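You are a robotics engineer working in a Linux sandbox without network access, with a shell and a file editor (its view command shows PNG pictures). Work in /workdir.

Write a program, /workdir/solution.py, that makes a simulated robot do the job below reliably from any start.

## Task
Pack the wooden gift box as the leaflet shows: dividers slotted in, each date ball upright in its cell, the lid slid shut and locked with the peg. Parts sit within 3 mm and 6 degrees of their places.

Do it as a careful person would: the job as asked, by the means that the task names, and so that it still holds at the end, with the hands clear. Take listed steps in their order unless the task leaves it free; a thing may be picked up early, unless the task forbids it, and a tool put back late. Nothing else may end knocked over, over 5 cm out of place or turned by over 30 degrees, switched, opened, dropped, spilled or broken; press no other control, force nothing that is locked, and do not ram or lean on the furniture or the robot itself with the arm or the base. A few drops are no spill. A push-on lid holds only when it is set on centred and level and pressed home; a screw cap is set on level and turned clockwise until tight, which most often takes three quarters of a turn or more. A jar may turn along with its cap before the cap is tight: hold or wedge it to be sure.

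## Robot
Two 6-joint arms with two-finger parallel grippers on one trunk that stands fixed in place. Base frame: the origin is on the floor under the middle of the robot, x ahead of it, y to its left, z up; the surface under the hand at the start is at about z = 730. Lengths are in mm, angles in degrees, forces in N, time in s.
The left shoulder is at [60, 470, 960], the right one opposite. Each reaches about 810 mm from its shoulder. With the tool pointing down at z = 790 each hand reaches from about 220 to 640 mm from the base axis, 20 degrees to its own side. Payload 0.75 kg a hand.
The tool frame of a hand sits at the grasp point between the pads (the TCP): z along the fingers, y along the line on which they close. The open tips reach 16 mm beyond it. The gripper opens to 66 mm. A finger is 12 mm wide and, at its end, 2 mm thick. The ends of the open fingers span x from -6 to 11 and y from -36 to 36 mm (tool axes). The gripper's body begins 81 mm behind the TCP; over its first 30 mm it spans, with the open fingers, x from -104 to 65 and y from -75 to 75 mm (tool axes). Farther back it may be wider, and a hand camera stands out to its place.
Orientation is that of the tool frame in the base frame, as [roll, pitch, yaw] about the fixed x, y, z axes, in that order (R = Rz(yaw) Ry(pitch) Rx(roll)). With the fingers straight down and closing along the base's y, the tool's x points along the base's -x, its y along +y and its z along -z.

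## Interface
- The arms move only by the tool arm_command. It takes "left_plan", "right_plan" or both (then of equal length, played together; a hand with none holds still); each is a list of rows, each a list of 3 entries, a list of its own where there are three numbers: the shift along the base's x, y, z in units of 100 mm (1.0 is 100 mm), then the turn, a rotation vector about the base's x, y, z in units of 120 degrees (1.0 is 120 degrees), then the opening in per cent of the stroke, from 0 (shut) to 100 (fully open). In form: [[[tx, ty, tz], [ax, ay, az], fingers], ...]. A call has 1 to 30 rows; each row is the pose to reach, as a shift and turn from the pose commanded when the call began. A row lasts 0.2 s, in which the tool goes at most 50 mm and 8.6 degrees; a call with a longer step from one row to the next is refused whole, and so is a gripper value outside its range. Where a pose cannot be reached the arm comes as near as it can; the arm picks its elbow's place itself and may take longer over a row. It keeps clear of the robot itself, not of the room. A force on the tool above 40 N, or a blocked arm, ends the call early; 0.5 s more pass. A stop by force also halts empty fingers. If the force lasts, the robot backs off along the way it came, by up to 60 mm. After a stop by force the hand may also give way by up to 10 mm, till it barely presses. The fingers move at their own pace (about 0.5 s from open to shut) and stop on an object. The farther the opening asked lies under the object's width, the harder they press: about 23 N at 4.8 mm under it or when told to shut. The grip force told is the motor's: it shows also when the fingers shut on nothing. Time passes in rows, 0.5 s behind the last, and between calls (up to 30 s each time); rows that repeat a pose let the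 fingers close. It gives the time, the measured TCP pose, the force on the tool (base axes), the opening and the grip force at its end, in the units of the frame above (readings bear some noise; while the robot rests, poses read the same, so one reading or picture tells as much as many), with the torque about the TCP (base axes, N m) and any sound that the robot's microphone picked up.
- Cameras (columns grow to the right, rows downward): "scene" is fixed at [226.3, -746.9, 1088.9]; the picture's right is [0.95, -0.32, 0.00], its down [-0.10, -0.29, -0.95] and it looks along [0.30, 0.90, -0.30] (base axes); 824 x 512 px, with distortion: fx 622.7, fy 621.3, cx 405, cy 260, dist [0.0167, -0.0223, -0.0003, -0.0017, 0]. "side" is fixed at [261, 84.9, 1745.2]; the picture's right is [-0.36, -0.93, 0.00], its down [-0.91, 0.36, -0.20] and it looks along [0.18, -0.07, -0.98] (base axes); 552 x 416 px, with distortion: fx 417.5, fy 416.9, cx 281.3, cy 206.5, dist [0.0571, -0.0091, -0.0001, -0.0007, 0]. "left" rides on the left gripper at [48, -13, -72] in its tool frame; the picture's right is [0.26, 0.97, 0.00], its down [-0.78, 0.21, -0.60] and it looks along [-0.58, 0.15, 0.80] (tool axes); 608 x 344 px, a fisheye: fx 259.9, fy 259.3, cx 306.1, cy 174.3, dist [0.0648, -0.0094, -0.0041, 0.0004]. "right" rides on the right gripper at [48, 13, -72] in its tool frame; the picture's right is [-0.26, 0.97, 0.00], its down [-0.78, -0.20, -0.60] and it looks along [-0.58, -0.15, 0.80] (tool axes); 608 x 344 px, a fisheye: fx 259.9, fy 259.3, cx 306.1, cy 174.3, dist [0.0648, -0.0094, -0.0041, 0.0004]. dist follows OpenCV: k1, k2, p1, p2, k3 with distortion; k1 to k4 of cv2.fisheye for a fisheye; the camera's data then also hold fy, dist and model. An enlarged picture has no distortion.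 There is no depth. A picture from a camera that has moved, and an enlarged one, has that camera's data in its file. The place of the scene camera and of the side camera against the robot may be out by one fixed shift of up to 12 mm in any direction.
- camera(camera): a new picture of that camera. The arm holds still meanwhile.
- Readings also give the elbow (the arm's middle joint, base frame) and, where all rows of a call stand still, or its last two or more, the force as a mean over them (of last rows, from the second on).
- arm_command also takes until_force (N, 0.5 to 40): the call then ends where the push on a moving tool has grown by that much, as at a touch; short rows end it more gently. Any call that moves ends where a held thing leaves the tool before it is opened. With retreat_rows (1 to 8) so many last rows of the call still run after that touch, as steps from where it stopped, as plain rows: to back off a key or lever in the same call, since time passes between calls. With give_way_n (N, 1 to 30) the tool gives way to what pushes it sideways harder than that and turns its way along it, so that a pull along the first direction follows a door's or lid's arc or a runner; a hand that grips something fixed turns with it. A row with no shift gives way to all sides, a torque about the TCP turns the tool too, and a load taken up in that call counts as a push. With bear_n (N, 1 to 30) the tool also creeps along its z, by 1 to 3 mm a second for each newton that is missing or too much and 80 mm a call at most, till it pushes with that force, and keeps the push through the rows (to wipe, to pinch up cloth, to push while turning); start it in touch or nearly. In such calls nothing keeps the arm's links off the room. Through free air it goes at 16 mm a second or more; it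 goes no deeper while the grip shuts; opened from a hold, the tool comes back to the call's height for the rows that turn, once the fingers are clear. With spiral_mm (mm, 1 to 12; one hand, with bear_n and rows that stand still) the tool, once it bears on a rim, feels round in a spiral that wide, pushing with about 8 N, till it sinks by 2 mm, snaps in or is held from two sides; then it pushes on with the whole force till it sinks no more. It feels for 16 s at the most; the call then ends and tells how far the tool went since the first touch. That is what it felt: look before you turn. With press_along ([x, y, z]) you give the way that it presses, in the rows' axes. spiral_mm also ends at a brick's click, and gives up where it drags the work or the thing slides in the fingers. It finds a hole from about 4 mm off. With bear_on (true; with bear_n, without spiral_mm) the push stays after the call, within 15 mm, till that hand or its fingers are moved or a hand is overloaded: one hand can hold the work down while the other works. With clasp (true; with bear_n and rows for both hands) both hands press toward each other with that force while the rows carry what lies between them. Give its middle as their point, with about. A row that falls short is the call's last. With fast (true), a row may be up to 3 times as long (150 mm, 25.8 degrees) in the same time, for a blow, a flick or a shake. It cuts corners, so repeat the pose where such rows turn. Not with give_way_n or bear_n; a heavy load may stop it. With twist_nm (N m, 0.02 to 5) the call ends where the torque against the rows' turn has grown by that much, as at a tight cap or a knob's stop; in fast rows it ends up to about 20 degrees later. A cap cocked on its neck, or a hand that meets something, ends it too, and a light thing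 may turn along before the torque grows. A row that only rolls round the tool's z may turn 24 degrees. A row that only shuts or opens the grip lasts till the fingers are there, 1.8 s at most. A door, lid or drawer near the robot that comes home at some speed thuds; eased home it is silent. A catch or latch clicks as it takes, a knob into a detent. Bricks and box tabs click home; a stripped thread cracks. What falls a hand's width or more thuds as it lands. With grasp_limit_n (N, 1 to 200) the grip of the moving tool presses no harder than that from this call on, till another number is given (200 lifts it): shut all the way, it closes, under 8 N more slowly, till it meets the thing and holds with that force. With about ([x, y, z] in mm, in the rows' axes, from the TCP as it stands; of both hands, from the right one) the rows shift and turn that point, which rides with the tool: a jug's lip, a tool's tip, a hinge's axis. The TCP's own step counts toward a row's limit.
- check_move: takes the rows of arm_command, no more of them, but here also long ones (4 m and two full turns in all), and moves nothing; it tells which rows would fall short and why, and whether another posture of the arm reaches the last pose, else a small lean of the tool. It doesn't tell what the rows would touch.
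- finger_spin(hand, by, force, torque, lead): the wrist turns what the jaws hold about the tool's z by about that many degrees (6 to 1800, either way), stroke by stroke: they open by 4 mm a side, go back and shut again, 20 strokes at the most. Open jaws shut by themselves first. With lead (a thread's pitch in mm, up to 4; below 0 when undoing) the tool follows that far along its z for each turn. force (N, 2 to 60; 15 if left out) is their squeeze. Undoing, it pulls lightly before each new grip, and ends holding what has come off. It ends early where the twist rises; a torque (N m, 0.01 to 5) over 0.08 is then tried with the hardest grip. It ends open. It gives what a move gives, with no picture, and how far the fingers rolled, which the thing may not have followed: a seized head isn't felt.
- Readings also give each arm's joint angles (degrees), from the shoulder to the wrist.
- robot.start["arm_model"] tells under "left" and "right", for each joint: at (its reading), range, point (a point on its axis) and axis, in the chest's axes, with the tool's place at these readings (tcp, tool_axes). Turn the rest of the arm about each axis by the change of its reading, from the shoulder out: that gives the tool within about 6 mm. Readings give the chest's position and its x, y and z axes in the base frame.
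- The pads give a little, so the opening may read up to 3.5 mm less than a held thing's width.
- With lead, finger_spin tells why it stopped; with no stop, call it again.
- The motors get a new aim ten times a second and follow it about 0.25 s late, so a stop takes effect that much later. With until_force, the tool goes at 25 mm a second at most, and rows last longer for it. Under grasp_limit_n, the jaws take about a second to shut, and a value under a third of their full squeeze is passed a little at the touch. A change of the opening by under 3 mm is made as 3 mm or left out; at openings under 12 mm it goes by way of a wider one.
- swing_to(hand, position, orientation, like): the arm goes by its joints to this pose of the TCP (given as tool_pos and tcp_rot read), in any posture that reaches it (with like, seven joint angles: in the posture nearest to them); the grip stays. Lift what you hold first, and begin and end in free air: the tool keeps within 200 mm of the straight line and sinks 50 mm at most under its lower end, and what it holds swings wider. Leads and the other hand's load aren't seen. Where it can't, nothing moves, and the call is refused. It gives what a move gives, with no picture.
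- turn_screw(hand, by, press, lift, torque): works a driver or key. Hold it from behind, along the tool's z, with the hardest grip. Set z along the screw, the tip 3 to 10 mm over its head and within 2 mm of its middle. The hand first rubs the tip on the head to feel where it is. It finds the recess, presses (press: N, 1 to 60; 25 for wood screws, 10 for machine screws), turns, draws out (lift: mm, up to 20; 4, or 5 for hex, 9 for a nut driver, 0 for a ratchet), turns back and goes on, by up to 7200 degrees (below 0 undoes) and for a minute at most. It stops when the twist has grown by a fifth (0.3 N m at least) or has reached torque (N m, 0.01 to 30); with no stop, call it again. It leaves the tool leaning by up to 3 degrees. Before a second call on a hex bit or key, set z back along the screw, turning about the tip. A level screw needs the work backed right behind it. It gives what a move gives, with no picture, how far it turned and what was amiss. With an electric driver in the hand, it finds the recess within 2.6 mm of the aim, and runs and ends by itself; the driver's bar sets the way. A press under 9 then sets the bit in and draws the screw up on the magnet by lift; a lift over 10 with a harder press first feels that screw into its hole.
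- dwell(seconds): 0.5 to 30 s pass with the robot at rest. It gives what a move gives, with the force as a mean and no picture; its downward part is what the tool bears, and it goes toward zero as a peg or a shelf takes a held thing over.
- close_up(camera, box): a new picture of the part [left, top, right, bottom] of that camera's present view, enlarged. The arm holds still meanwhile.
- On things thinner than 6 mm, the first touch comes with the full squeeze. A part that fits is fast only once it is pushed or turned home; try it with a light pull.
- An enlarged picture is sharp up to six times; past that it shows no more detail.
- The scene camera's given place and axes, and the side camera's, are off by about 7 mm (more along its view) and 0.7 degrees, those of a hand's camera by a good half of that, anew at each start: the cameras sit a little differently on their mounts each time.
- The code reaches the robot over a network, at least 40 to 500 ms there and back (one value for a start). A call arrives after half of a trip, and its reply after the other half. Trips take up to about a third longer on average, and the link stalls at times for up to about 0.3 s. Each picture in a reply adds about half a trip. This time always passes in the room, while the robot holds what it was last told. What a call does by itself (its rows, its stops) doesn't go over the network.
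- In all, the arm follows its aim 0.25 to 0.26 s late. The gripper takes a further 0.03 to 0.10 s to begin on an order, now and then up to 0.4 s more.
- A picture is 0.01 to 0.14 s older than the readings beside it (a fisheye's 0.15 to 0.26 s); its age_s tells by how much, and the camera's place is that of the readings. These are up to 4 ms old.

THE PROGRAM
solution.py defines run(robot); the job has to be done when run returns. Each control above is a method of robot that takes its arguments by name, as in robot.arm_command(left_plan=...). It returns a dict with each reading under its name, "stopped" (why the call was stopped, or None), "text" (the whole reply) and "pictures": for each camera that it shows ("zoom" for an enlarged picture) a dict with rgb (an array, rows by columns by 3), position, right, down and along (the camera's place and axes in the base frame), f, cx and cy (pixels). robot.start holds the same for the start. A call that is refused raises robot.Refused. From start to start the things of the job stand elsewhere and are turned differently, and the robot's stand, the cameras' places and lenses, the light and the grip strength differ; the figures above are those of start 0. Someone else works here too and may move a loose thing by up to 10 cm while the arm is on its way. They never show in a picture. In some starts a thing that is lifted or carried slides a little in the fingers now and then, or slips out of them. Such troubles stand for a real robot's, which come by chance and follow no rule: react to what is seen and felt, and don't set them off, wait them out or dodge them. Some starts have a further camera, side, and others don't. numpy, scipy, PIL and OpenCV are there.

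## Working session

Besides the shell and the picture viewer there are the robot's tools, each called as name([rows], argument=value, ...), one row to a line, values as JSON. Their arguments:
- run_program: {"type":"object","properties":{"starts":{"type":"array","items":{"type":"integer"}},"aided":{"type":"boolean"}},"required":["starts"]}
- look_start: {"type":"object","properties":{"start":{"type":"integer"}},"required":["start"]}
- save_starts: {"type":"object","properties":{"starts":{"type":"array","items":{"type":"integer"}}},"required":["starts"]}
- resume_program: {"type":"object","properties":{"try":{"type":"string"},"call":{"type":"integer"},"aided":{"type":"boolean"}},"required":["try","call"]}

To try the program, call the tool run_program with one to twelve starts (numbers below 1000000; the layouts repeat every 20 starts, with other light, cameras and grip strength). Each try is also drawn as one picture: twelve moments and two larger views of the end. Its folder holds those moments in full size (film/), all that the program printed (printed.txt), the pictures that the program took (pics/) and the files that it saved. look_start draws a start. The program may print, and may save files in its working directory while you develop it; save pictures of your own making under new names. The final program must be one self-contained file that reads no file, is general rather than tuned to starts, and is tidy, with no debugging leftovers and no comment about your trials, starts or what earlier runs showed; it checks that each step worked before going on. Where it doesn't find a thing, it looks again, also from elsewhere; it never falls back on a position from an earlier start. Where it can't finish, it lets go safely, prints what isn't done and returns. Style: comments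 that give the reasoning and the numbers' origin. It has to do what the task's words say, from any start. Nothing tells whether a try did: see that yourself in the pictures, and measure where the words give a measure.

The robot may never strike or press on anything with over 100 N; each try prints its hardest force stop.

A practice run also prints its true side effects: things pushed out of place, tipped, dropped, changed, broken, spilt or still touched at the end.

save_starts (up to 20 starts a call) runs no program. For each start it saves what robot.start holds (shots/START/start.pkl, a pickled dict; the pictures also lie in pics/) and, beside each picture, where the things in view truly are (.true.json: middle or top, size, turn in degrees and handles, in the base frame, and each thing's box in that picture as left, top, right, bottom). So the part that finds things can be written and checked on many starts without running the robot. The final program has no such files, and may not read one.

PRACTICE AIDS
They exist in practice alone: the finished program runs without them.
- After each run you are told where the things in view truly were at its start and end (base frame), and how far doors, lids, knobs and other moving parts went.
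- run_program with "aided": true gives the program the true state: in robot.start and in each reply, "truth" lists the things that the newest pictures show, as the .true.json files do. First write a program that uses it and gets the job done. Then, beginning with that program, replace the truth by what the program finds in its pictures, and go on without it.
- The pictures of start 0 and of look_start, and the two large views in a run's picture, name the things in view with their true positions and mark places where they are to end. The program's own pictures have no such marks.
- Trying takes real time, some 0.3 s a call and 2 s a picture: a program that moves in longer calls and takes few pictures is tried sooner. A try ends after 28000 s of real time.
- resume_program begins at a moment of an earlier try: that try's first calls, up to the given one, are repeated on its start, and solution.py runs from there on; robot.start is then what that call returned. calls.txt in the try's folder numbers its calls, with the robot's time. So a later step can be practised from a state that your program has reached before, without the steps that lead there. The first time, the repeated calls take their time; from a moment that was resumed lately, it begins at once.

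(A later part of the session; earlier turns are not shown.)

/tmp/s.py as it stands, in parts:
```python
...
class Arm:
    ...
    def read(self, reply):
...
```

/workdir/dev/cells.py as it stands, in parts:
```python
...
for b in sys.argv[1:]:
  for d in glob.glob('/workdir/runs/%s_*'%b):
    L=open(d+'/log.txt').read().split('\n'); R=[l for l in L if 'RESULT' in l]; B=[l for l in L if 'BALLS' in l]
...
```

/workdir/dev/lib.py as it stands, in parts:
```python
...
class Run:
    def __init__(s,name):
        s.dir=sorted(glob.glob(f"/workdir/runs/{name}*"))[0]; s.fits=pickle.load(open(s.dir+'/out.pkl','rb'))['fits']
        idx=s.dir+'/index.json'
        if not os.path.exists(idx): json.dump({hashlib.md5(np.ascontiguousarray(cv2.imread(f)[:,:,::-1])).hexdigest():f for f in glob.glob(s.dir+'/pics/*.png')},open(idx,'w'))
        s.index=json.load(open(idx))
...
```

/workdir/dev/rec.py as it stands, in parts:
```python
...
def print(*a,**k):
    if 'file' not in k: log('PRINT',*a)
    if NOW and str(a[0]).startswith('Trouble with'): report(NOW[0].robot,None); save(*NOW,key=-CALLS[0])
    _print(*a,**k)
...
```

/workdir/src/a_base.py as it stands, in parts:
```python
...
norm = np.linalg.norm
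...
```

run_program(starts=[102,103,104,105,106,107,108,109,110,111,112,113])

```text
start 102: the program ran to its end; ended at 1022 s after 674 calls; force stops 0; side effects: none; picture: runs/048_start102/film.png
truly, at the start (base frame, mm): wooden gift box middle [505.0, 56.0, 757.0], turned -91.0 degrees; long divider middle [403.0, 330.0, 752.0], turned -93.0 degrees; short divider middle [339.0, 333.0, 752.0], turned -93.0 degrees; long divider middle [435.0, 328.0, 752.0], turned -93.0 degrees; short divider middle [371.0, 331.0, 752.0], turned -93.0 degrees; coconut date ball middle [448.0, -138.0, 756.0], turned -92.0 degrees; coconut date ball middle [446.0, -208.0, 756.0], turned -92.0 degrees; coconut date ball middle [443.0, -278.0, 756.0], turned -92.0 degrees; pistachio date ball middle [523.0, -141.0, 756.0], turned -92.0 degrees; pistachio date ball middle [520.0, -211.0, 756.0], turned -92.0 degrees; pistachio date ball middle [518.0, -281.0, 756.0], turned -92.0 degrees; cocoa date ball middle [598.0, -144.0, 756.0], turned -92.0 degrees; cocoa date ball middle [595.0, -214.0, 756.0], turned -92.0 degrees; cocoa date ball middle [593.0, -284.0, 756.0], turned -92.0 degrees; sliding window lid middle [554.0, 322.0, 757.0], turned -93.0 degrees; brass peg middle [377.0, -291.0, 760.0], turned -92.0 degrees
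truly, at the end (base frame, mm): wooden gift box middle [389.0, 26.0, 757.0], turned -89.0 degrees; long divider middle [416.0, 24.0, 748.0], turned -89.0 degrees; short divider middle [390.0, -6.0, 748.0], turned 1.0 degrees; long divider middle [363.0, 23.0, 748.0], turned -89.0 degrees; short divider middle [389.0, 54.0, 748.0], turned 1.0 degrees; coconut date ball middle [338.0, -36.0, 752.0], turned -91.0 degrees; coconut date ball middle [390.0, 25.0, 752.0], turned -127.0 degrees; coconut date ball middle [441.0, 85.0, 752.0], turned -108.0 degrees; pistachio date ball middle [442.0, 25.0, 752.0], turned -135.0 degrees; pistachio date ball middle [390.0, -34.0, 752.0], turned -31.0 degrees; pistachio date ball middle [335.0, 82.0, 752.0], turned -109.0 degrees; cocoa date ball middle [389.0, 83.0, 752.0], turned -82.0 degrees; cocoa date ball middle [337.0, 24.0, 752.0], turned -117.0 degrees; cocoa date ball middle [443.0, -34.0, 752.0], turned -108.0 degrees; sliding window lid middle [389.0, 29.0, 783.0], turned -89.0 degrees; brass peg middle [335.0, 121.0, 784.0], turned -99.0 degrees
Trouble with a pistachio ball: the right arm was stopped: the pistachio ball has slipped out.

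start 103: the program ran to its end; ended at 903 s after 612 calls; force stops 0; side effects: none; picture: runs/048_start103/film.png
truly, at the start (base frame, mm): wooden gift box middle [479.0, 50.0, 757.0], turned -89.0 degrees; long divider middle [419.0, 290.0, 752.0], turned -90.0 degrees; short divider middle [355.0, 290.0, 752.0], turned -90.0 degrees; long divider middle [451.0, 290.0, 752.0], turned -90.0 degrees; short divider middle [387.0, 290.0, 752.0], turned -90.0 degrees; coconut date ball middle [448.0, -135.0, 756.0], turned -90.0 degrees; coconut date ball middle [448.0, -205.0, 756.0], turned -90.0 degrees; coconut date ball middle [448.0, -275.0, 756.0], turned -90.0 degrees; pistachio date ball middle [523.0, -135.0, 756.0], turned -90.0 degrees; pistachio date ball middle [523.0, -205.0, 756.0], turned -90.0 degrees; pistachio date ball middle [523.0, -275.0, 756.0], turned -90.0 degrees; cocoa date ball middle [598.0, -135.0, 756.0], turned -90.0 degrees; cocoa date ball middle [598.0, -205.0, 756.0], turned -90.0 degrees; cocoa date ball middle [598.0, -275.0, 756.0], turned -90.0 degrees; sliding window lid middle [570.0, 290.0, 757.0], turned -90.0 degrees; brass peg middle [383.0, -291.0, 760.0], turned -90.0 degrees
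truly, at the end (base frame, mm): wooden gift box middle [387.0, 24.0, 757.0], turned -89.0 degrees; long divider middle [361.0, 21.0, 748.0], turned -89.0 degrees; short divider middle [387.0, -8.0, 748.0], turned 1.0 degrees; long divider middle [413.0, 22.0, 748.0], turned -89.0 degrees; short divider middle [387.0, 51.0, 748.0], turned 1.0 degrees; coconut date ball middle [335.0, -37.0, 752.0], turned -91.0 degrees; coconut date ball middle [387.0, 22.0, 752.0], turned -124.0 degrees; coconut date ball middle [438.0, 81.0, 752.0], turned -107.0 degrees; pistachio date ball middle [441.0, 22.0, 752.0], turned -126.0 degrees; pistachio date ball middle [388.0, -37.0, 752.0], turned -30.0 degrees; pistachio date ball middle [333.0, 81.0, 752.0], turned -101.0 degrees; cocoa date ball middle [388.0, 81.0, 752.0], turned -92.0 degrees; cocoa date ball middle [335.0, 22.0, 752.0], turned -116.0 degrees; cocoa date ball middle [441.0, -35.0, 752.0], turned -150.0 degrees; sliding window lid middle [387.0, 27.0, 783.0], turned -89.0 degrees; brass peg middle [333.0, 119.0, 784.0], turned -96.0 degrees

start 104: the program ran to its end; ended at 1040 s after 562 calls; force stops 0; side effects: none; picture: runs/048_start104/film.png
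truly, at the start (base frame, mm): wooden gift box middle [535.0, 20.0, 757.0], turned -100.0 degrees; long divider middle [403.0, 321.0, 752.0], turned -95.0 degrees; short divider middle [340.0, 327.0, 752.0], turned -95.0 degrees; long divider middle [435.0, 318.0, 752.0], turned -95.0 degrees; short divider middle [372.0, 324.0, 752.0], turned -95.0 degrees; coconut date ball middle [431.0, -159.0, 756.0], turned -89.0 degrees; coconut date ball middle [432.0, -229.0, 756.0], turned -89.0 degrees; coconut date ball middle [434.0, -298.0, 756.0], turned -89.0 degrees; pistachio date ball middle [506.0, -157.0, 756.0], turned -89.0 degrees; pistachio date ball middle [507.0, -227.0, 756.0], turned -89.0 degrees; pistachio date ball middle [509.0, -297.0, 756.0], turned -89.0 degrees; cocoa date ball middle [581.0, -156.0, 756.0], turned -89.0 degrees; cocoa date ball middle [582.0, -226.0, 756.0], turned -89.0 degrees; cocoa date ball middle [584.0, -296.0, 756.0], turned -89.0 degrees; sliding window lid middle [554.0, 307.0, 757.0], turned -95.0 degrees; brass peg middle [369.0, -315.0, 760.0], turned -89.0 degrees
truly, at the end (base frame, mm): wooden gift box middle [381.0, 26.0, 757.0], turned -89.0 degrees; long divider middle [408.0, 24.0, 748.0], turned -89.0 degrees; short divider middle [382.0, -6.0, 748.0], turned 1.0 degrees; long divider middle [355.0, 24.0, 748.0], turned -89.0 degrees; short divider middle [382.0, 53.0, 748.0], turned 1.0 degrees; coconut date ball middle [330.0, -35.0, 752.0], turned -89.0 degrees; coconut date ball middle [381.0, 25.0, 752.0], turned -122.0 degrees; coconut date ball middle [434.0, 83.0, 752.0], turned -105.0 degrees; pistachio date ball middle [436.0, 25.0, 752.0], turned -134.0 degrees; pistachio date ball middle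 [382.0, -35.0, 752.0], turned -27.0 degrees; pistachio date ball middle [328.0, 82.0, 752.0], turned -88.0 degrees; cocoa date ball middle [382.0, 82.0, 752.0], turned -80.0 degrees; cocoa date ball middle [329.0, 22.0, 752.0], turned -113.0 degrees; cocoa date ball middle [436.0, -35.0, 752.0], turned -147.0 degrees; sliding window lid middle [381.0, 29.0, 783.0], turned -89.0 degrees; brass peg middle [327.0, 121.0, 784.0], turned -94.0 degrees
Trouble with finding the box: the box isn't seen well.

start 105: the program ran to its end; ended at 1031 s after 609 calls; force stops 0; side effects: none; picture: runs/048_start105/film.png
truly, at the start (base frame, mm): wooden gift box middle [537.0, 49.0, 757.0], turned -80.0 degrees; long divider middle [411.0, 308.0, 752.0], turned -88.0 degrees; short divider middle [347.0, 306.0, 752.0], turned -88.0 degrees; long divider middle [443.0, 309.0, 752.0], turned -88.0 degrees; short divider middle [379.0, 307.0, 752.0], turned -88.0 degrees; coconut date ball middle [445.0, -146.0, 756.0], turned -93.0 degrees; coconut date ball middle [442.0, -216.0, 756.0], turned -93.0 degrees; coconut date ball middle [439.0, -286.0, 756.0], turned -93.0 degrees; pistachio date ball middle [520.0, -150.0, 756.0], turned -93.0 degrees; pistachio date ball middle [517.0, -219.0, 756.0], turned -93.0 degrees; pistachio date ball middle [514.0, -289.0, 756.0], turned -93.0 degrees; cocoa date ball middle [595.0, -153.0, 756.0], turned -93.0 degrees; cocoa date ball middle [592.0, -223.0, 756.0], turned -93.0 degrees; cocoa date ball middle [589.0, -293.0, 756.0], turned -93.0 degrees; sliding window lid middle [562.0, 313.0, 757.0], turned -88.0 degrees; brass peg middle [373.0, -298.0, 760.0], turned -93.0 degrees
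truly, at the end (base frame, mm): wooden gift box middle [376.0, 35.0, 757.0], turned -87.0 degrees; long divider middle [402.0, 35.0, 748.0], turned -87.0 degrees; short divider middle [377.0, 4.0, 748.0], turned 3.0 degrees; long divider middle [349.0, 32.0, 748.0], turned -87.0 degrees; short divider middle [374.0, 62.0, 748.0], turned 3.0 degrees; coconut date ball middle [327.0, -29.0, 752.0], turned -91.0 degrees; coconut date ball middle [376.0, 33.0, 752.0], turned -124.0 degrees; coconut date ball middle [426.0, 96.0, 752.0], turned -105.0 degrees; pistachio date ball middle [430.0, 36.0, 752.0], turned -135.0 degrees; pistachio date ball middle [380.0, -27.0, 752.0], turned -28.0 degrees; pistachio date ball middle [319.0, 88.0, 752.0], turned -91.0 degrees; cocoa date ball middle [372.0, 92.0, 752.0], turned -80.0 degrees; cocoa date ball middle [322.0, 29.0, 752.0], turned -156.0 degrees; cocoa date ball middle [431.0, -23.0, 752.0], turned -146.0 degrees; sliding window lid middle [375.0, 39.0, 783.0], turned -86.0 degrees; brass peg middle [317.0, 128.0, 784.0], turned -97.0 degrees

start 106: the program ran to its end; ended at 994 s after 590 calls; force stops 0; side effects: none; picture: runs/048_start106/film.png
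truly, at the start (base frame, mm): wooden gift box middle [495.0, 45.0, 757.0], turned -104.0 degrees; long divider middle [408.0, 321.0, 752.0], turned -93.0 degrees; short divider middle [344.0, 324.0, 752.0], turned -93.0 degrees; long divider middle [440.0, 319.0, 752.0], turned -93.0 degrees; short divider middle [376.0, 322.0, 752.0], turned -93.0 degrees; coconut date ball middle [455.0, -156.0, 756.0], turned -88.0 degrees; coconut date ball middle [458.0, -226.0, 756.0], turned -88.0 degrees; coconut date ball middle [460.0, -296.0, 756.0], turned -88.0 degrees; pistachio date ball middle [530.0, -154.0, 756.0], turned -88.0 degrees; pistachio date ball middle [533.0, -224.0, 756.0], turned -88.0 degrees; pistachio date ball middle [535.0, -294.0, 756.0], turned -88.0 degrees; cocoa date ball middle [605.0, -151.0, 756.0], turned -88.0 degrees; cocoa date ball middle [608.0, -221.0, 756.0], turned -88.0 degrees; cocoa date ball middle [610.0, -291.0, 756.0], turned -88.0 degrees; sliding window lid middle [559.0, 312.0, 757.0], turned -93.0 degrees; brass peg middle [396.0, -314.0, 760.0], turned -88.0 degrees
truly, at the end (base frame, mm): wooden gift box middle [381.0, 34.0, 757.0], turned -88.0 degrees; long divider middle [408.0, 32.0, 748.0], turned -88.0 degrees; short divider middle [383.0, 1.0, 748.0], turned 2.0 degrees; long divider middle [355.0, 30.0, 748.0], turned -88.0 degrees; short divider middle [380.0, 61.0, 748.0], turned 2.0 degrees; coconut date ball middle [332.0, -28.0, 752.0], turned -86.0 degrees; coconut date ball middle [381.0, 32.0, 752.0], turned -118.0 degrees; coconut date ball middle [433.0, 93.0, 752.0], turned -101.0 degrees; pistachio date ball middle [436.0, 34.0, 752.0], turned -130.0 degrees; pistachio date ball middle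 [383.0, -28.0, 752.0], turned -23.0 degrees; pistachio date ball middle [326.0, 88.0, 752.0], turned -95.0 degrees; cocoa date ball middle [379.0, 90.0, 752.0], turned -76.0 degrees; cocoa date ball middle [329.0, 29.0, 752.0], turned -110.0 degrees; cocoa date ball middle [436.0, -25.0, 752.0], turned -103.0 degrees; sliding window lid middle [381.0, 37.0, 783.0], turned -88.0 degrees; brass peg middle [324.0, 128.0, 784.0], turned -93.0 degrees

start 107: the program ran to its end; ended at 989 s after 679 calls; force stops 0; side effects: none; picture: runs/048_start107/film.png
truly, at the start (base frame, mm): wooden gift box middle [497.0, 41.0, 757.0], turned -97.0 degrees; long divider middle [408.0, 309.0, 752.0], turned -96.0 degrees; short divider middle [344.0, 316.0, 752.0], turned -96.0 degrees; long divider middle [440.0, 306.0, 752.0], turned -96.0 degrees; short divider middle [376.0, 312.0, 752.0], turned -96.0 degrees; coconut date ball middle [438.0, -138.0, 756.0], turned -90.0 degrees; coconut date ball middle [437.0, -208.0, 756.0], turned -90.0 degrees; coconut date ball middle [436.0, -278.0, 756.0], turned -90.0 degrees; pistachio date ball middle [513.0, -138.0, 756.0], turned -90.0 degrees; pistachio date ball middle [512.0, -208.0, 756.0], turned -90.0 degrees; pistachio date ball middle [511.0, -278.0, 756.0], turned -90.0 degrees; cocoa date ball middle [588.0, -139.0, 756.0], turned -90.0 degrees; cocoa date ball middle [587.0, -209.0, 756.0], turned -90.0 degrees; cocoa date ball middle [586.0, -279.0, 756.0], turned -90.0 degrees; sliding window lid middle [558.0, 294.0, 757.0], turned -96.0 degrees; brass peg middle [371.0, -292.0, 760.0], turned -90.0 degrees
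truly, at the end (base frame, mm): wooden gift box middle [378.0, 25.0, 757.0], turned -90.0 degrees; long divider middle [404.0, 23.0, 748.0], turned -90.0 degrees; short divider middle [378.0, -6.0, 748.0], turned 0.0 degrees; long divider middle [351.0, 23.0, 748.0], turned -90.0 degrees; short divider middle [378.0, 52.0, 748.0], turned 0.0 degrees; coconut date ball middle [326.0, -35.0, 752.0], turned -94.0 degrees; coconut date ball middle [379.0, 24.0, 752.0], turned -126.0 degrees; coconut date ball middle [432.0, 82.0, 752.0], turned -87.0 degrees; pistachio date ball middle [377.0, -36.0, 752.0], turned -37.0 degrees; pistachio date ball middle [432.0, 23.0, 752.0], turned -151.0 degrees; pistachio date ball middle [325.0, 83.0, 752.0], turned -103.0 degrees; cocoa date ball middle [379.0, 81.0, 752.0], turned -73.0 degrees; cocoa date ball middle [325.0, 24.0, 752.0], turned -117.0 degrees; cocoa date ball middle [430.0, -36.0, 752.0], turned -109.0 degrees; sliding window lid middle [378.0, 28.0, 783.0], turned -90.0 degrees; brass peg middle [325.0, 121.0, 784.0], turned -95.0 degrees

start 108: the program ran to its end; ended at 991 s after 633 calls; force stops 0; side effects: none; picture: runs/048_start108/film.png
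truly, at the start (base frame, mm): wooden gift box middle [532.0, 29.0, 757.0], turned -95.0 degrees; long divider middle [410.0, 294.0, 752.0], turned -96.0 degrees; short divider middle [347.0, 301.0, 752.0], turned -96.0 degrees; long divider middle [442.0, 291.0, 752.0], turned -96.0 degrees; short divider middle [378.0, 298.0, 752.0], turned -96.0 degrees; coconut date ball middle [418.0, -158.0, 756.0], turned -86.0 degrees; coconut date ball middle [424.0, -228.0, 756.0], turned -86.0 degrees; coconut date ball middle [429.0, -298.0, 756.0], turned -86.0 degrees; pistachio date ball middle [493.0, -152.0, 756.0], turned -86.0 degrees; pistachio date ball middle [499.0, -222.0, 756.0], turned -86.0 degrees; pistachio date ball middle [504.0, -292.0, 756.0], turned -86.0 degrees; cocoa date ball middle [568.0, -146.0, 756.0], turned -86.0 degrees; cocoa date ball middle [573.0, -216.0, 756.0], turned -86.0 degrees; cocoa date ball middle [579.0, -286.0, 756.0], turned -86.0 degrees; sliding window lid middle [561.0, 279.0, 757.0], turned -96.0 degrees; brass peg middle [366.0, -318.0, 760.0], turned -86.0 degrees
truly, at the end (base frame, mm): wooden gift box middle [375.0, 14.0, 757.0], turned -91.0 degrees; long divider middle [402.0, 11.0, 748.0], turned -91.0 degrees; short divider middle [375.0, -18.0, 748.0], turned -1.0 degrees; long divider middle [349.0, 12.0, 748.0], turned -91.0 degrees; short divider middle [376.0, 41.0, 748.0], turned -1.0 degrees; coconut date ball middle [322.0, -47.0, 752.0], turned -88.0 degrees; coconut date ball middle [375.0, 10.0, 752.0], turned -120.0 degrees; coconut date ball middle [430.0, 70.0, 752.0], turned -101.0 degrees; pistachio date ball middle [429.0, 11.0, 752.0], turned -123.0 degrees; pistachio date ball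 middle [375.0, -48.0, 752.0], turned -26.0 degrees; pistachio date ball middle [323.0, 71.0, 752.0], turned -107.0 degrees; cocoa date ball middle [375.0, 71.0, 752.0], turned -89.0 degrees; cocoa date ball middle [323.0, 11.0, 752.0], turned -112.0 degrees; cocoa date ball middle [427.0, -47.0, 752.0], turned -146.0 degrees; sliding window lid middle [375.0, 17.0, 783.0], turned -90.0 degrees; brass peg middle [323.0, 110.0, 784.0], turned -88.0 degrees

start 109: the program ran to its end; ended at 921 s after 631 calls; force stops 0; side effects: none; picture: runs/048_start109/film.png
truly, at the start (base frame, mm): wooden gift box middle [474.0, 68.0, 757.0], turned -94.0 degrees; long divider middle [401.0, 326.0, 752.0], turned -93.0 degrees; short divider middle [338.0, 329.0, 752.0], turned -93.0 degrees; long divider middle [433.0, 324.0, 752.0], turned -93.0 degrees; short divider middle [369.0, 327.0, 752.0], turned -93.0 degrees; coconut date ball middle [438.0, -146.0, 756.0], turned -88.0 degrees; coconut date ball middle [440.0, -216.0, 756.0], turned -88.0 degrees; coconut date ball middle [442.0, -286.0, 756.0], turned -88.0 degrees; pistachio date ball middle [513.0, -144.0, 756.0], turned -88.0 degrees; pistachio date ball middle [515.0, -214.0, 756.0], turned -88.0 degrees; pistachio date ball middle [517.0, -284.0, 756.0], turned -88.0 degrees; cocoa date ball middle [588.0, -142.0, 756.0], turned -88.0 degrees; cocoa date ball middle [590.0, -212.0, 756.0], turned -88.0 degrees; cocoa date ball middle [592.0, -282.0, 756.0], turned -88.0 degrees; sliding window lid middle [552.0, 319.0, 757.0], turned -93.0 degrees; brass peg middle [377.0, -302.0, 760.0], turned -88.0 degrees
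truly, at the end (base frame, mm): wooden gift box middle [379.0, 26.0, 757.0], turned -89.0 degrees; long divider middle [406.0, 25.0, 748.0], turned -89.0 degrees; short divider middle [379.0, 54.0, 748.0], turned 1.0 degrees; long divider middle [353.0, 24.0, 748.0], turned -89.0 degrees; short divider middle [380.0, -6.0, 748.0], turned 1.0 degrees; coconut date ball middle [328.0, -36.0, 752.0], turned -89.0 degrees; coconut date ball middle [379.0, 24.0, 752.0], turned -122.0 degrees; coconut date ball middle [431.0, 85.0, 752.0], turned -104.0 degrees; pistachio date ball middle [433.0, 25.0, 752.0], turned -134.0 degrees; pistachio date ball middle [379.0, -36.0, 752.0], turned -27.0 degrees; pistachio date ball middle [324.0, 82.0, 752.0], turned -89.0 degrees; cocoa date ball middle [379.0, 84.0, 752.0], turned -79.0 degrees; cocoa date ball middle [326.0, 24.0, 752.0], turned -114.0 degrees; cocoa date ball middle [434.0, -35.0, 752.0], turned -147.0 degrees; sliding window lid middle [379.0, 29.0, 783.0], turned -89.0 degrees; brass peg middle [324.0, 121.0, 784.0], turned -89.0 degrees
Trouble with a cocoa ball: the cocoa ball doesn't stand between the fingers.

start 110: the program ran to its end; ended at 1141 s after 607 calls; force stops 0; side effects: none; picture: runs/048_start110/film.png
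truly, at the start (base frame, mm): wooden gift box middle [537.0, 31.0, 757.0], turned -93.0 degrees; long divider middle [408.0, 307.0, 752.0], turned -89.0 degrees; short divider middle [344.0, 306.0, 752.0], turned -89.0 degrees; long divider middle [440.0, 307.0, 752.0], turned -89.0 degrees; short divider middle [376.0, 306.0, 752.0], turned -89.0 degrees; coconut date ball middle [450.0, -134.0, 756.0], turned -92.0 degrees; coconut date ball middle [448.0, -204.0, 756.0], turned -92.0 degrees; coconut date ball middle [446.0, -274.0, 756.0], turned -92.0 degrees; pistachio date ball middle [525.0, -136.0, 756.0], turned -92.0 degrees; pistachio date ball middle [523.0, -206.0, 756.0], turned -92.0 degrees; pistachio date ball middle [521.0, -276.0, 756.0], turned -92.0 degrees; cocoa date ball middle [600.0, -138.0, 756.0], turned -92.0 degrees; cocoa date ball middle [598.0, -208.0, 756.0], turned -92.0 degrees; cocoa date ball middle [596.0, -278.0, 756.0], turned -92.0 degrees; sliding window lid middle [559.0, 309.0, 757.0], turned -89.0 degrees; brass peg middle [380.0, -287.0, 760.0], turned -92.0 degrees
truly, at the end (base frame, mm): wooden gift box middle [371.0, 22.0, 757.0], turned -89.0 degrees; long divider middle [345.0, 19.0, 748.0], turned -89.0 degrees; short divider middle [372.0, -10.0, 748.0], turned 1.0 degrees; long divider middle [398.0, 19.0, 748.0], turned -89.0 degrees; short divider middle [371.0, 49.0, 748.0], turned 1.0 degrees; coconut date ball middle [320.0, -40.0, 752.0], turned -92.0 degrees; coconut date ball middle [372.0, 19.0, 752.0], turned -126.0 degrees; coconut date ball middle [425.0, 79.0, 752.0], turned -88.0 degrees; pistachio date ball middle [425.0, 20.0, 752.0], turned -137.0 degrees; pistachio date ball middle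 [372.0, -40.0, 752.0], turned -31.0 degrees; pistachio date ball middle [317.0, 79.0, 752.0], turned -94.0 degrees; cocoa date ball middle [370.0, 78.0, 752.0], turned -83.0 degrees; cocoa date ball middle [318.0, 18.0, 752.0], turned -116.0 degrees; cocoa date ball middle [425.0, -40.0, 752.0], turned -110.0 degrees; sliding window lid middle [372.0, 24.0, 783.0], turned -89.0 degrees; brass peg middle [318.0, 116.0, 784.0], turned -103.0 degrees

start 111: the program ran to its end; ended at 1106 s after 612 calls; force stops 0; side effects: none; picture: runs/048_start111/film.png
truly, at the start (base frame, mm): wooden gift box middle [479.0, 31.0, 757.0], turned -81.0 degrees; long divider middle [410.0, 318.0, 752.0], turned -92.0 degrees; short divider middle [346.0, 320.0, 752.0], turned -92.0 degrees; long divider middle [442.0, 317.0, 752.0], turned -92.0 degrees; short divider middle [378.0, 319.0, 752.0], turned -92.0 degrees; coconut date ball middle [449.0, -156.0, 756.0], turned -90.0 degrees; coconut date ball middle [449.0, -226.0, 756.0], turned -90.0 degrees; coconut date ball middle [449.0, -296.0, 756.0], turned -90.0 degrees; pistachio date ball middle [524.0, -156.0, 756.0], turned -90.0 degrees; pistachio date ball middle [524.0, -226.0, 756.0], turned -90.0 degrees; pistachio date ball middle [524.0, -296.0, 756.0], turned -90.0 degrees; cocoa date ball middle [599.0, -156.0, 756.0], turned -90.0 degrees; cocoa date ball middle [599.0, -226.0, 756.0], turned -90.0 degrees; cocoa date ball middle [599.0, -296.0, 756.0], turned -90.0 degrees; sliding window lid middle [561.0, 314.0, 757.0], turned -92.0 degrees; brass peg middle [384.0, -311.0, 760.0], turned -90.0 degrees
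truly, at the end (base frame, mm): wooden gift box middle [375.0, 34.0, 757.0], turned -87.0 degrees; long divider middle [402.0, 32.0, 748.0], turned -87.0 degrees; short divider middle [377.0, 2.0, 748.0], turned 3.0 degrees; long divider middle [349.0, 30.0, 748.0], turned -88.0 degrees; short divider middle [374.0, 60.0, 748.0], turned 3.0 degrees; coconut date ball middle [326.0, -29.0, 752.0], turned -87.0 degrees; coconut date ball middle [376.0, 32.0, 752.0], turned -120.0 degrees; coconut date ball middle [425.0, 93.0, 752.0], turned -103.0 degrees; pistachio date ball middle [429.0, 34.0, 752.0], turned -121.0 degrees; pistachio date ball middle [379.0, -28.0, 752.0], turned -25.0 degrees; pistachio date ball middle [318.0, 87.0, 752.0], turned -89.0 degrees; cocoa date ball middle [374.0, 90.0, 752.0], turned -88.0 degrees; cocoa date ball middle [324.0, 28.0, 752.0], turned -112.0 degrees; cocoa date ball middle [432.0, -25.0, 752.0], turned -144.0 degrees; sliding window lid middle [375.0, 36.0, 783.0], turned -88.0 degrees; brass peg middle [318.0, 127.0, 784.0], turned -96.0 degrees

start 112: the program ran to its end; ended at 963 s after 644 calls; force stops 0; side effects: none; picture: runs/048_start112/film.png
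truly, at the start (base frame, mm): wooden gift box middle [530.0, 31.0, 757.0], turned -92.0 degrees; long divider middle [411.0, 268.0, 752.0], turned -89.0 degrees; short divider middle [347.0, 267.0, 752.0], turned -89.0 degrees; long divider middle [443.0, 269.0, 752.0], turned -89.0 degrees; short divider middle [379.0, 268.0, 752.0], turned -89.0 degrees; coconut date ball middle [450.0, -142.0, 756.0], turned -93.0 degrees; coconut date ball middle [447.0, -212.0, 756.0], turned -93.0 degrees; coconut date ball middle [444.0, -282.0, 756.0], turned -93.0 degrees; pistachio date ball middle [525.0, -146.0, 756.0], turned -93.0 degrees; pistachio date ball middle [522.0, -215.0, 756.0], turned -93.0 degrees; pistachio date ball middle [519.0, -285.0, 756.0], turned -93.0 degrees; cocoa date ball middle [600.0, -149.0, 756.0], turned -93.0 degrees; cocoa date ball middle [597.0, -219.0, 756.0], turned -93.0 degrees; cocoa date ball middle [594.0, -289.0, 756.0], turned -93.0 degrees; sliding window lid middle [562.0, 271.0, 757.0], turned -89.0 degrees; brass peg middle [378.0, -294.0, 760.0], turned -93.0 degrees
truly, at the end (base frame, mm): wooden gift box middle [374.0, 32.0, 757.0], turned -90.0 degrees; long divider middle [400.0, 30.0, 748.0], turned -90.0 degrees; short divider middle [374.0, 1.0, 748.0], turned 0.0 degrees; long divider middle [347.0, 30.0, 748.0], turned -90.0 degrees; short divider middle [374.0, 59.0, 748.0], turned 0.0 degrees; coconut date ball middle [321.0, -28.0, 752.0], turned -94.0 degrees; coconut date ball middle [374.0, 30.0, 752.0], turned -127.0 degrees; coconut date ball middle [428.0, 89.0, 752.0], turned -110.0 degrees; pistachio date ball middle [428.0, 30.0, 752.0], turned -138.0 degrees; pistachio date ball middle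 [375.0, -29.0, 752.0], turned -32.0 degrees; pistachio date ball middle [321.0, 88.0, 752.0], turned -97.0 degrees; cocoa date ball middle [375.0, 89.0, 752.0], turned -74.0 degrees; cocoa date ball middle [322.0, 28.0, 752.0], turned -116.0 degrees; cocoa date ball middle [427.0, -30.0, 752.0], turned -111.0 degrees; sliding window lid middle [374.0, 35.0, 783.0], turned -90.0 degrees; brass peg middle [320.0, 127.0, 784.0], turned -100.0 degrees

start 113: the program ran to its end; ended at 1059 s after 687 calls; force stops 0; side effects: none; picture: runs/048_start113/film.png
truly, at the start (base frame, mm): wooden gift box middle [519.0, 34.0, 757.0], turned -99.0 degrees; long divider middle [408.0, 298.0, 752.0], turned -92.0 degrees; short divider middle [344.0, 300.0, 752.0], turned -92.0 degrees; long divider middle [440.0, 297.0, 752.0], turned -92.0 degrees; short divider middle [376.0, 299.0, 752.0], turned -92.0 degrees; coconut date ball middle [447.0, -157.0, 756.0], turned -86.0 degrees; coconut date ball middle [452.0, -227.0, 756.0], turned -86.0 degrees; coconut date ball middle [458.0, -297.0, 756.0], turned -86.0 degrees; pistachio date ball middle [522.0, -152.0, 756.0], turned -86.0 degrees; pistachio date ball middle [527.0, -221.0, 756.0], turned -86.0 degrees; pistachio date ball middle [533.0, -291.0, 756.0], turned -86.0 degrees; cocoa date ball middle [596.0, -146.0, 756.0], turned -86.0 degrees; cocoa date ball middle [602.0, -216.0, 756.0], turned -86.0 degrees; cocoa date ball middle [607.0, -285.0, 756.0], turned -86.0 degrees; sliding window lid middle [559.0, 295.0, 757.0], turned -92.0 degrees; brass peg middle [394.0, -317.0, 760.0], turned -86.0 degrees
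truly, at the end (base frame, mm): wooden gift box middle [377.0, 30.0, 757.0], turned -90.0 degrees; long divider middle [351.0, 27.0, 748.0], turned -90.0 degrees; short divider middle [378.0, 57.0, 748.0], turned 0.0 degrees; long divider middle [404.0, 27.0, 748.0], turned -90.0 degrees; short divider middle [378.0, -2.0, 748.0], turned 0.0 degrees; coconut date ball middle [326.0, -32.0, 752.0], turned -84.0 degrees; coconut date ball middle [378.0, 28.0, 752.0], turned -117.0 degrees; coconut date ball middle [431.0, 86.0, 752.0], turned -82.0 degrees; pistachio date ball middle [430.0, 29.0, 752.0], turned -131.0 degrees; pistachio date ball middle [378.0, -32.0, 752.0], turned -23.0 degrees; pistachio date ball middle [324.0, 87.0, 752.0], turned -96.0 degrees; cocoa date ball middle [324.0, 27.0, 752.0], turned -116.0 degrees; cocoa date ball middle [377.0, 86.0, 752.0], turned -65.0 degrees; cocoa date ball middle [431.0, -30.0, 752.0], turned -105.0 degrees; sliding window lid middle [377.0, 33.0, 783.0], turned -90.0 degrees; brass peg middle [324.0, 126.0, 784.0], turned -85.0 degrees
Trouble with a coconut ball: the right arm was stopped: the coconut ball has slipped out.
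```

```bash
cd /workdir && cat > dev/final.py <<'EOF'
import numpy as np, itertools
from scipy.optimize import least_squares
# start: box(x,y,turned) | 4 dividers | coconut x3, pistachio x3, cocoa x3 | lid | peg
D='''
100 375 29 -90 401 26 375 55 348 26 375 -4 321 -32 375 26 428 85 428 27 375 -33 323 85 375 84 322 26 429 -33 375 32 322 124
101 371 26 -90 345 24 371 54 397 24 371 -5 318 -36 371 24 424 84 425 24 371 -35 317 83 318 23 370 82 424 -33 371 29 317 122
102 389 26 -89 416 24 390 -6 363 23 389 54 338 -36 390 25 441 85 442 25 390 -34 335 82 389 83 337 24 443 -34 389 29 335 121
103 387 24 -89 361 21 387 -8 413 22 387 51 335 -37 387 22 438 81 441 22 388 -37 333 81 388 81 335 22 441 -35 387 27 333 119
104 381 26 -89 408 24 382 -6 355 24 382 53 330 -35 381 25 434 83 436 25 382 -35 328 82 382 82 329 22 436 -35 381 29 327 121
105 376 35 -87 402 35 377 4 349 32 374 62 327 -29 376 33 426 96 430 36 380 -27 319 88 372 92 322 29 431 -23 375 39 317 128
106 381 34 -88 408 32 383 1 355 30 380 61 332 -28 381 32 433 93 436 34 383 -28 326 88 379 90 329 29 436 -25 381 37 324 128
107 378 25 -90 404 23 378 -6 351 23 378 52 326 -35 379 24 432 82 377 -36 432 23 325 83 379 81 325 24 430 -36 378 28 325 121
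108 375 14 -91 402 11 375 -18 349 12 376 41 322 -47 375 10 430 70 429 11 375 -48 323 71 375 71 323 11 427 -47 375 17 323 110
109 379 26 -89 406 25 379 54 353 24 380 -6 328 -36 379 24 431 85 433 25 379 -36 324 82 379 84 326 24 434 -35 379 29 324 121
110 371 22 -89 345 19 372 -10 398 19 371 49 320 -40 372 19 425 79 425 20 372 -40 317 79 370 78 318 18 425 -40 372 24 318 116
111 375 34 -87 402 32 377 2 349 30 374 60 326 -29 376 32 425 93 429 34 379 -28 318 87 374 90 324 28 432 -25 375 36 318 127
112 374 32 -90 400 30 374 1 347 30 374 59 321 -28 374 30 428 89 428 30 375 -29 321 88 375 89 322 28 427 -30 374 35 320 127
113 377 30 -90 351 27 378 57 404 27 378 -2 326 -32 378 28 431 86 430 29 378 -32 324 87 324 27 377 86 431 -30 377 33 324 126
'''
try: D+=open('/workdir/dev/final_more.txt').read()
except OSError: pass
C=[[(1,1),(0,0),(-1,-1)],[(-1,1),(0,-1),(1,0)],[(1,-1),(-1,0),(0,1)]]
DV=np.array([(26.5,0),(-26.5,0),(0,29.5),(0,-29.5)])
for l in D.strip().split('\n'):
    if not l.strip(): continue
    v=np.array(l.split(),float); s=int(v[0]); box=v[1:3]; yaw=v[3]+90; P=v[4:].reshape(-1,2)
    def loc(p,q):
        a=np.radians(q[2]); R=np.array([[np.cos(a),-np.sin(a)],[np.sin(a),np.cos(a)]]); return (p-q[:2])@R
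    def near(p,S): S=np.array(S,float); return p-S[np.linalg.norm(S-p,axis=1).argmin()]
    def res(q): return np.r_[loc(box,q)-(0,2.5),(q[2]-yaw),np.ravel([near(p,DV) for p in loc(P[:4],q)])*.7,(loc(P[14],q)-(-53.3,98))*.7]
    q=least_squares(res,np.r_[box-(0,2.5),yaw]).x
    L=loc(P,q)
    dv=max(np.hypot(*near(p,DV)) for p in L[:4])
    e=[]
    for k in range(3):
        S=np.array(C[k])*(53,59); got=sorted(int(np.linalg.norm(S-p,axis=1).argmin()) for p in L[4+3*k:7+3*k]); assert got==[0,1,2]
        e+=[np.hypot(*near(p,S)) for p in L[4+3*k:7+3*k]]
    print(s,'dividers %.1f  balls max %.1f mean %.1f  lid %.1f  peg %.1f'%(dv,max(e),np.mean(e),np.hypot(*(L[13]-(0,5.5))),np.hypot(*(L[14]-(-53.3,98)))))
EOF
python dev/final.py; ls runs/048_start102/pics | tail -20; ls runs/048_start102/film; cat dev/g2.py
```

```text
100 dividers 0.5  balls max 1.2 mean 0.7  lid 0.5  peg 0.3
101 dividers 0.6  balls max 1.8 mean 0.9  lid 0.5  peg 0.4
102 dividers 0.8  balls max 1.7 mean 1.0  lid 0.4  peg 0.3
103 dividers 0.6  balls max 1.9 mean 1.2  lid 0.0  peg 0.3
104 dividers 0.9  balls max 1.6 mean 1.0  lid 0.5  peg 0.0
105 dividers 0.6  balls max 1.6 mean 1.1  lid 0.6  peg 0.2
106 dividers 1.0  balls max 2.2 mean 1.0  lid 0.2  peg 0.9
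107 dividers 0.7  balls max 1.6 mean 1.2  lid 0.4  peg 0.2
108 dividers 0.3  balls max 1.5 mean 1.0  lid 0.3  peg 0.3
109 dividers 0.6  balls max 1.8 mean 1.0  lid 0.5  peg 0.2
110 dividers 0.5  balls max 1.6 mean 0.8  lid 0.9  peg 1.1
111 dividers 0.7  balls max 1.9 mean 1.2  lid 0.7  peg 0.4
112 dividers 0.8  balls max 1.9 mean 1.2  lid 0.3  peg 0.5
113 dividers 0.6  balls max 1.7 mean 1.0  lid 0.5  peg 0.6
694_zoom.json
694_zoom.png
706_zoom.json
706_zoom.png
708_right.json
708_right.png
710_zoom.json
710_zoom.png
715_zoom.json
715_zoom.png
718_zoom.json
718_zoom.png
722_zoom.json
722_zoom.png
724_zoom.json
724_zoom.png
726_zoom.json
726_zoom.png
730_zoom.json
730_zoom.png
00_0s.png
01_38s.png
02_75s.png
03_113s.png
04_162s.png
05_225s.png
06_351s.png
07_488s.png
08_641s.png
09_753s.png
10_881s.png
11_1022s.png
from lib import *
R=Run(sys.argv[1]); ims=[dots(R[int(k)],w=500) for k in sys.argv[2:]]
mont(ims,3,'/workdir/pics/m.png')
```

```bash
cd /workdir && cat > dev/endpics.py <<'EOF'
import sys,glob,os,cv2,numpy as np
ims=[]
for d in sorted(sum((glob.glob('/workdir/runs/%s_*'%b) for b in sys.argv[1:]),[]),key=lambda d:int(d.split('start')[1])):
    F=sorted(glob.glob(d+'/pics/*.png'),key=lambda f:int(os.path.basename(f).split('_')[0]))
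    k=max(i for i,f in enumerate(F) if f.endswith('_right.png'))
    while not F[k].endswith('zoom.png'): k-=1
    im=cv2.imread(F[k]); h,w=im.shape[:2]; im=cv2.resize(im[:int(h*.78)],(400,312),interpolation=cv2.INTER_AREA)
    im=np.clip(im*(150/np.percentile(im,90)),0,255).astype(np.uint8)
    cv2.putText(im,d.split('start')[1],(5,22),0,.7,(255,255,255),2); ims.append(im)
while len(ims)%4: ims.append(ims[0]*0)
cv2.imwrite('/workdir/pics/ends.png',np.vstack([np.hstack(ims[i:i+4]) for i in range(0,len(ims),4)]))
EOF
python dev/endpics.py 047 048; ls shots | head -30; ls shots/0 shots/0/pics
```

```text
0
1
10
11
12
13
14
15
16
17
18
19
2
3
4
5
6
7
8
9
shots/0:
pics
start.pkl

shots/0/pics:
000_left.json
000_left.png
000_left.true.json
000_right.json
000_right.png
000_right.true.json
000_scene.json
000_scene.png
000_scene.true.json
000_side.json
000_side.png
000_side.true.json
```

View /workdir/pics/ends.png

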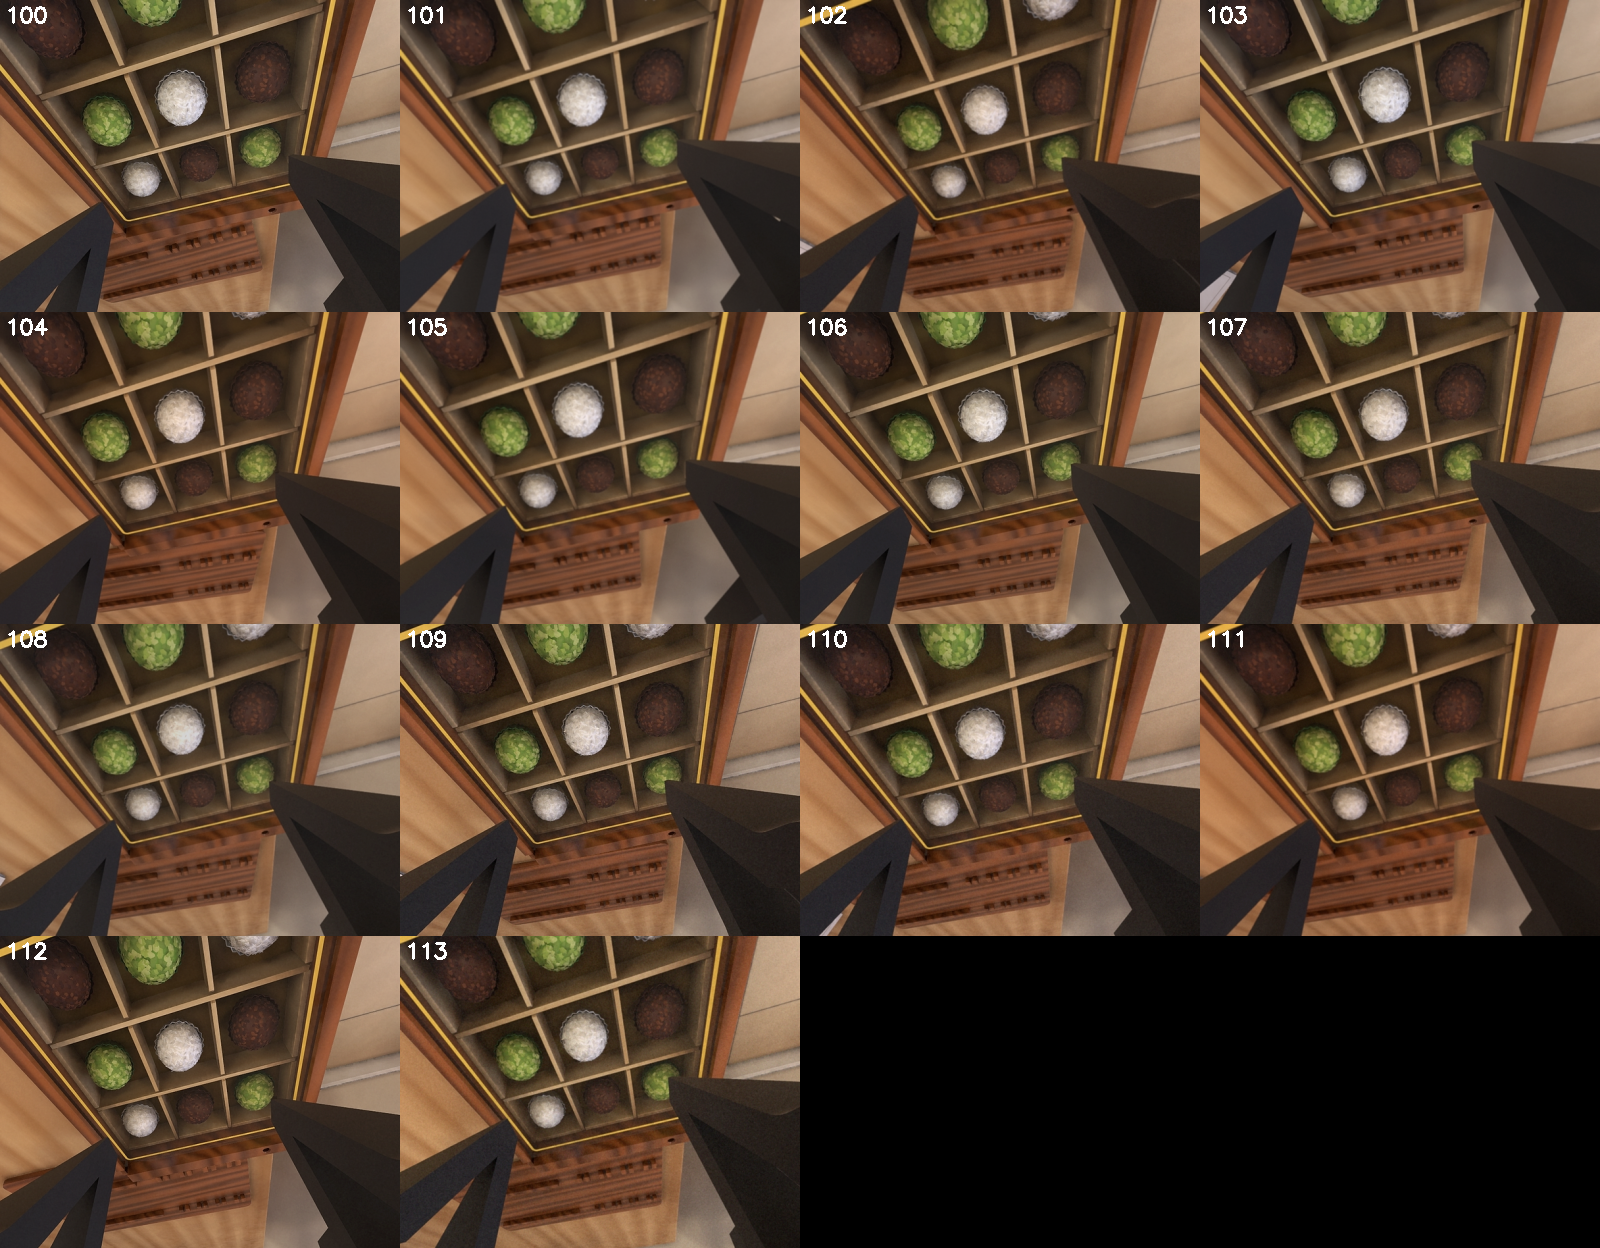

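```bash
cd /workdir && cat > dev/leaf.py <<'EOF'
import cv2,numpy as np
ims=[]
for s in range(20):
    im=cv2.imread('/workdir/shots/%d/pics/000_scene.png'%s); h,w=im.shape[:2]
    hsv=cv2.cvtColor(im,cv2.COLOR_BGR2HSV)
    # the leaflet: the brightest broad unsaturated patch
    sc=cv2.blur((hsv[...,2].astype(float)-1.2*hsv[...,1]),(121,91)); y,x=np.unravel_index(sc.argmax(),sc.shape)
    x0=int(np.clip(x-120,0,w-240)); y0=int(np.clip(y-70,0,h-200))
    c=cv2.resize(im[y0:y0+200,x0:x0+240],(336,280),interpolation=cv2.INTER_CUBIC); cv2.putText(c,str(s),(5,22),0,.7,(0,0,255),2); ims.append(c)
cv2.imwrite('/workdir/pics/leaf.png',np.vstack([np.hstack(ims[i:i+5]) for i in range(0,20,5)]))
EOF
python dev/leaf.py; tail -120 runs/048_start103/calls.txt | cut -c1-110 | head -40
```

```text
493 704.4 s arm_command
494 706.4 s arm_command
495 706.5 s close_up
496 710.1 s arm_command
497 711.6 s arm_command
498 711.7 s close_up
499 714.1 s arm_command
500 715.5 s arm_command
501 717.1 s arm_command
502 717.2 s close_up
503 719.0 s arm_command
504 719.0 s close_up
505 720.7 s arm_command
506 720.8 s close_up
507 723.4 s arm_command
508 727.4 s arm_command
509 730.4 s arm_command
510 730.5 s close_up
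511 733.4 s arm_command
512 733.5 s close_up
513 736.8 s arm_command
514 736.9 s close_up
515 739.4 s arm_command
516 744.4 s arm_command
517 746.4 s arm_command
518 746.5 s close_up
519 748.3 s arm_command
520 749.7 s arm_command
521 751.1 s arm_command
522 753.1 s arm_command
523 754.9 s arm_command
524 754.9 s close_up
525 756.7 s arm_command
526 756.8 s close_up
527 758.5 s arm_command
528 758.6 s close_up
529 760.1 s arm_command
530 760.2 s close_up
531 763.2 s arm_command
532 764.5 s arm_command
```

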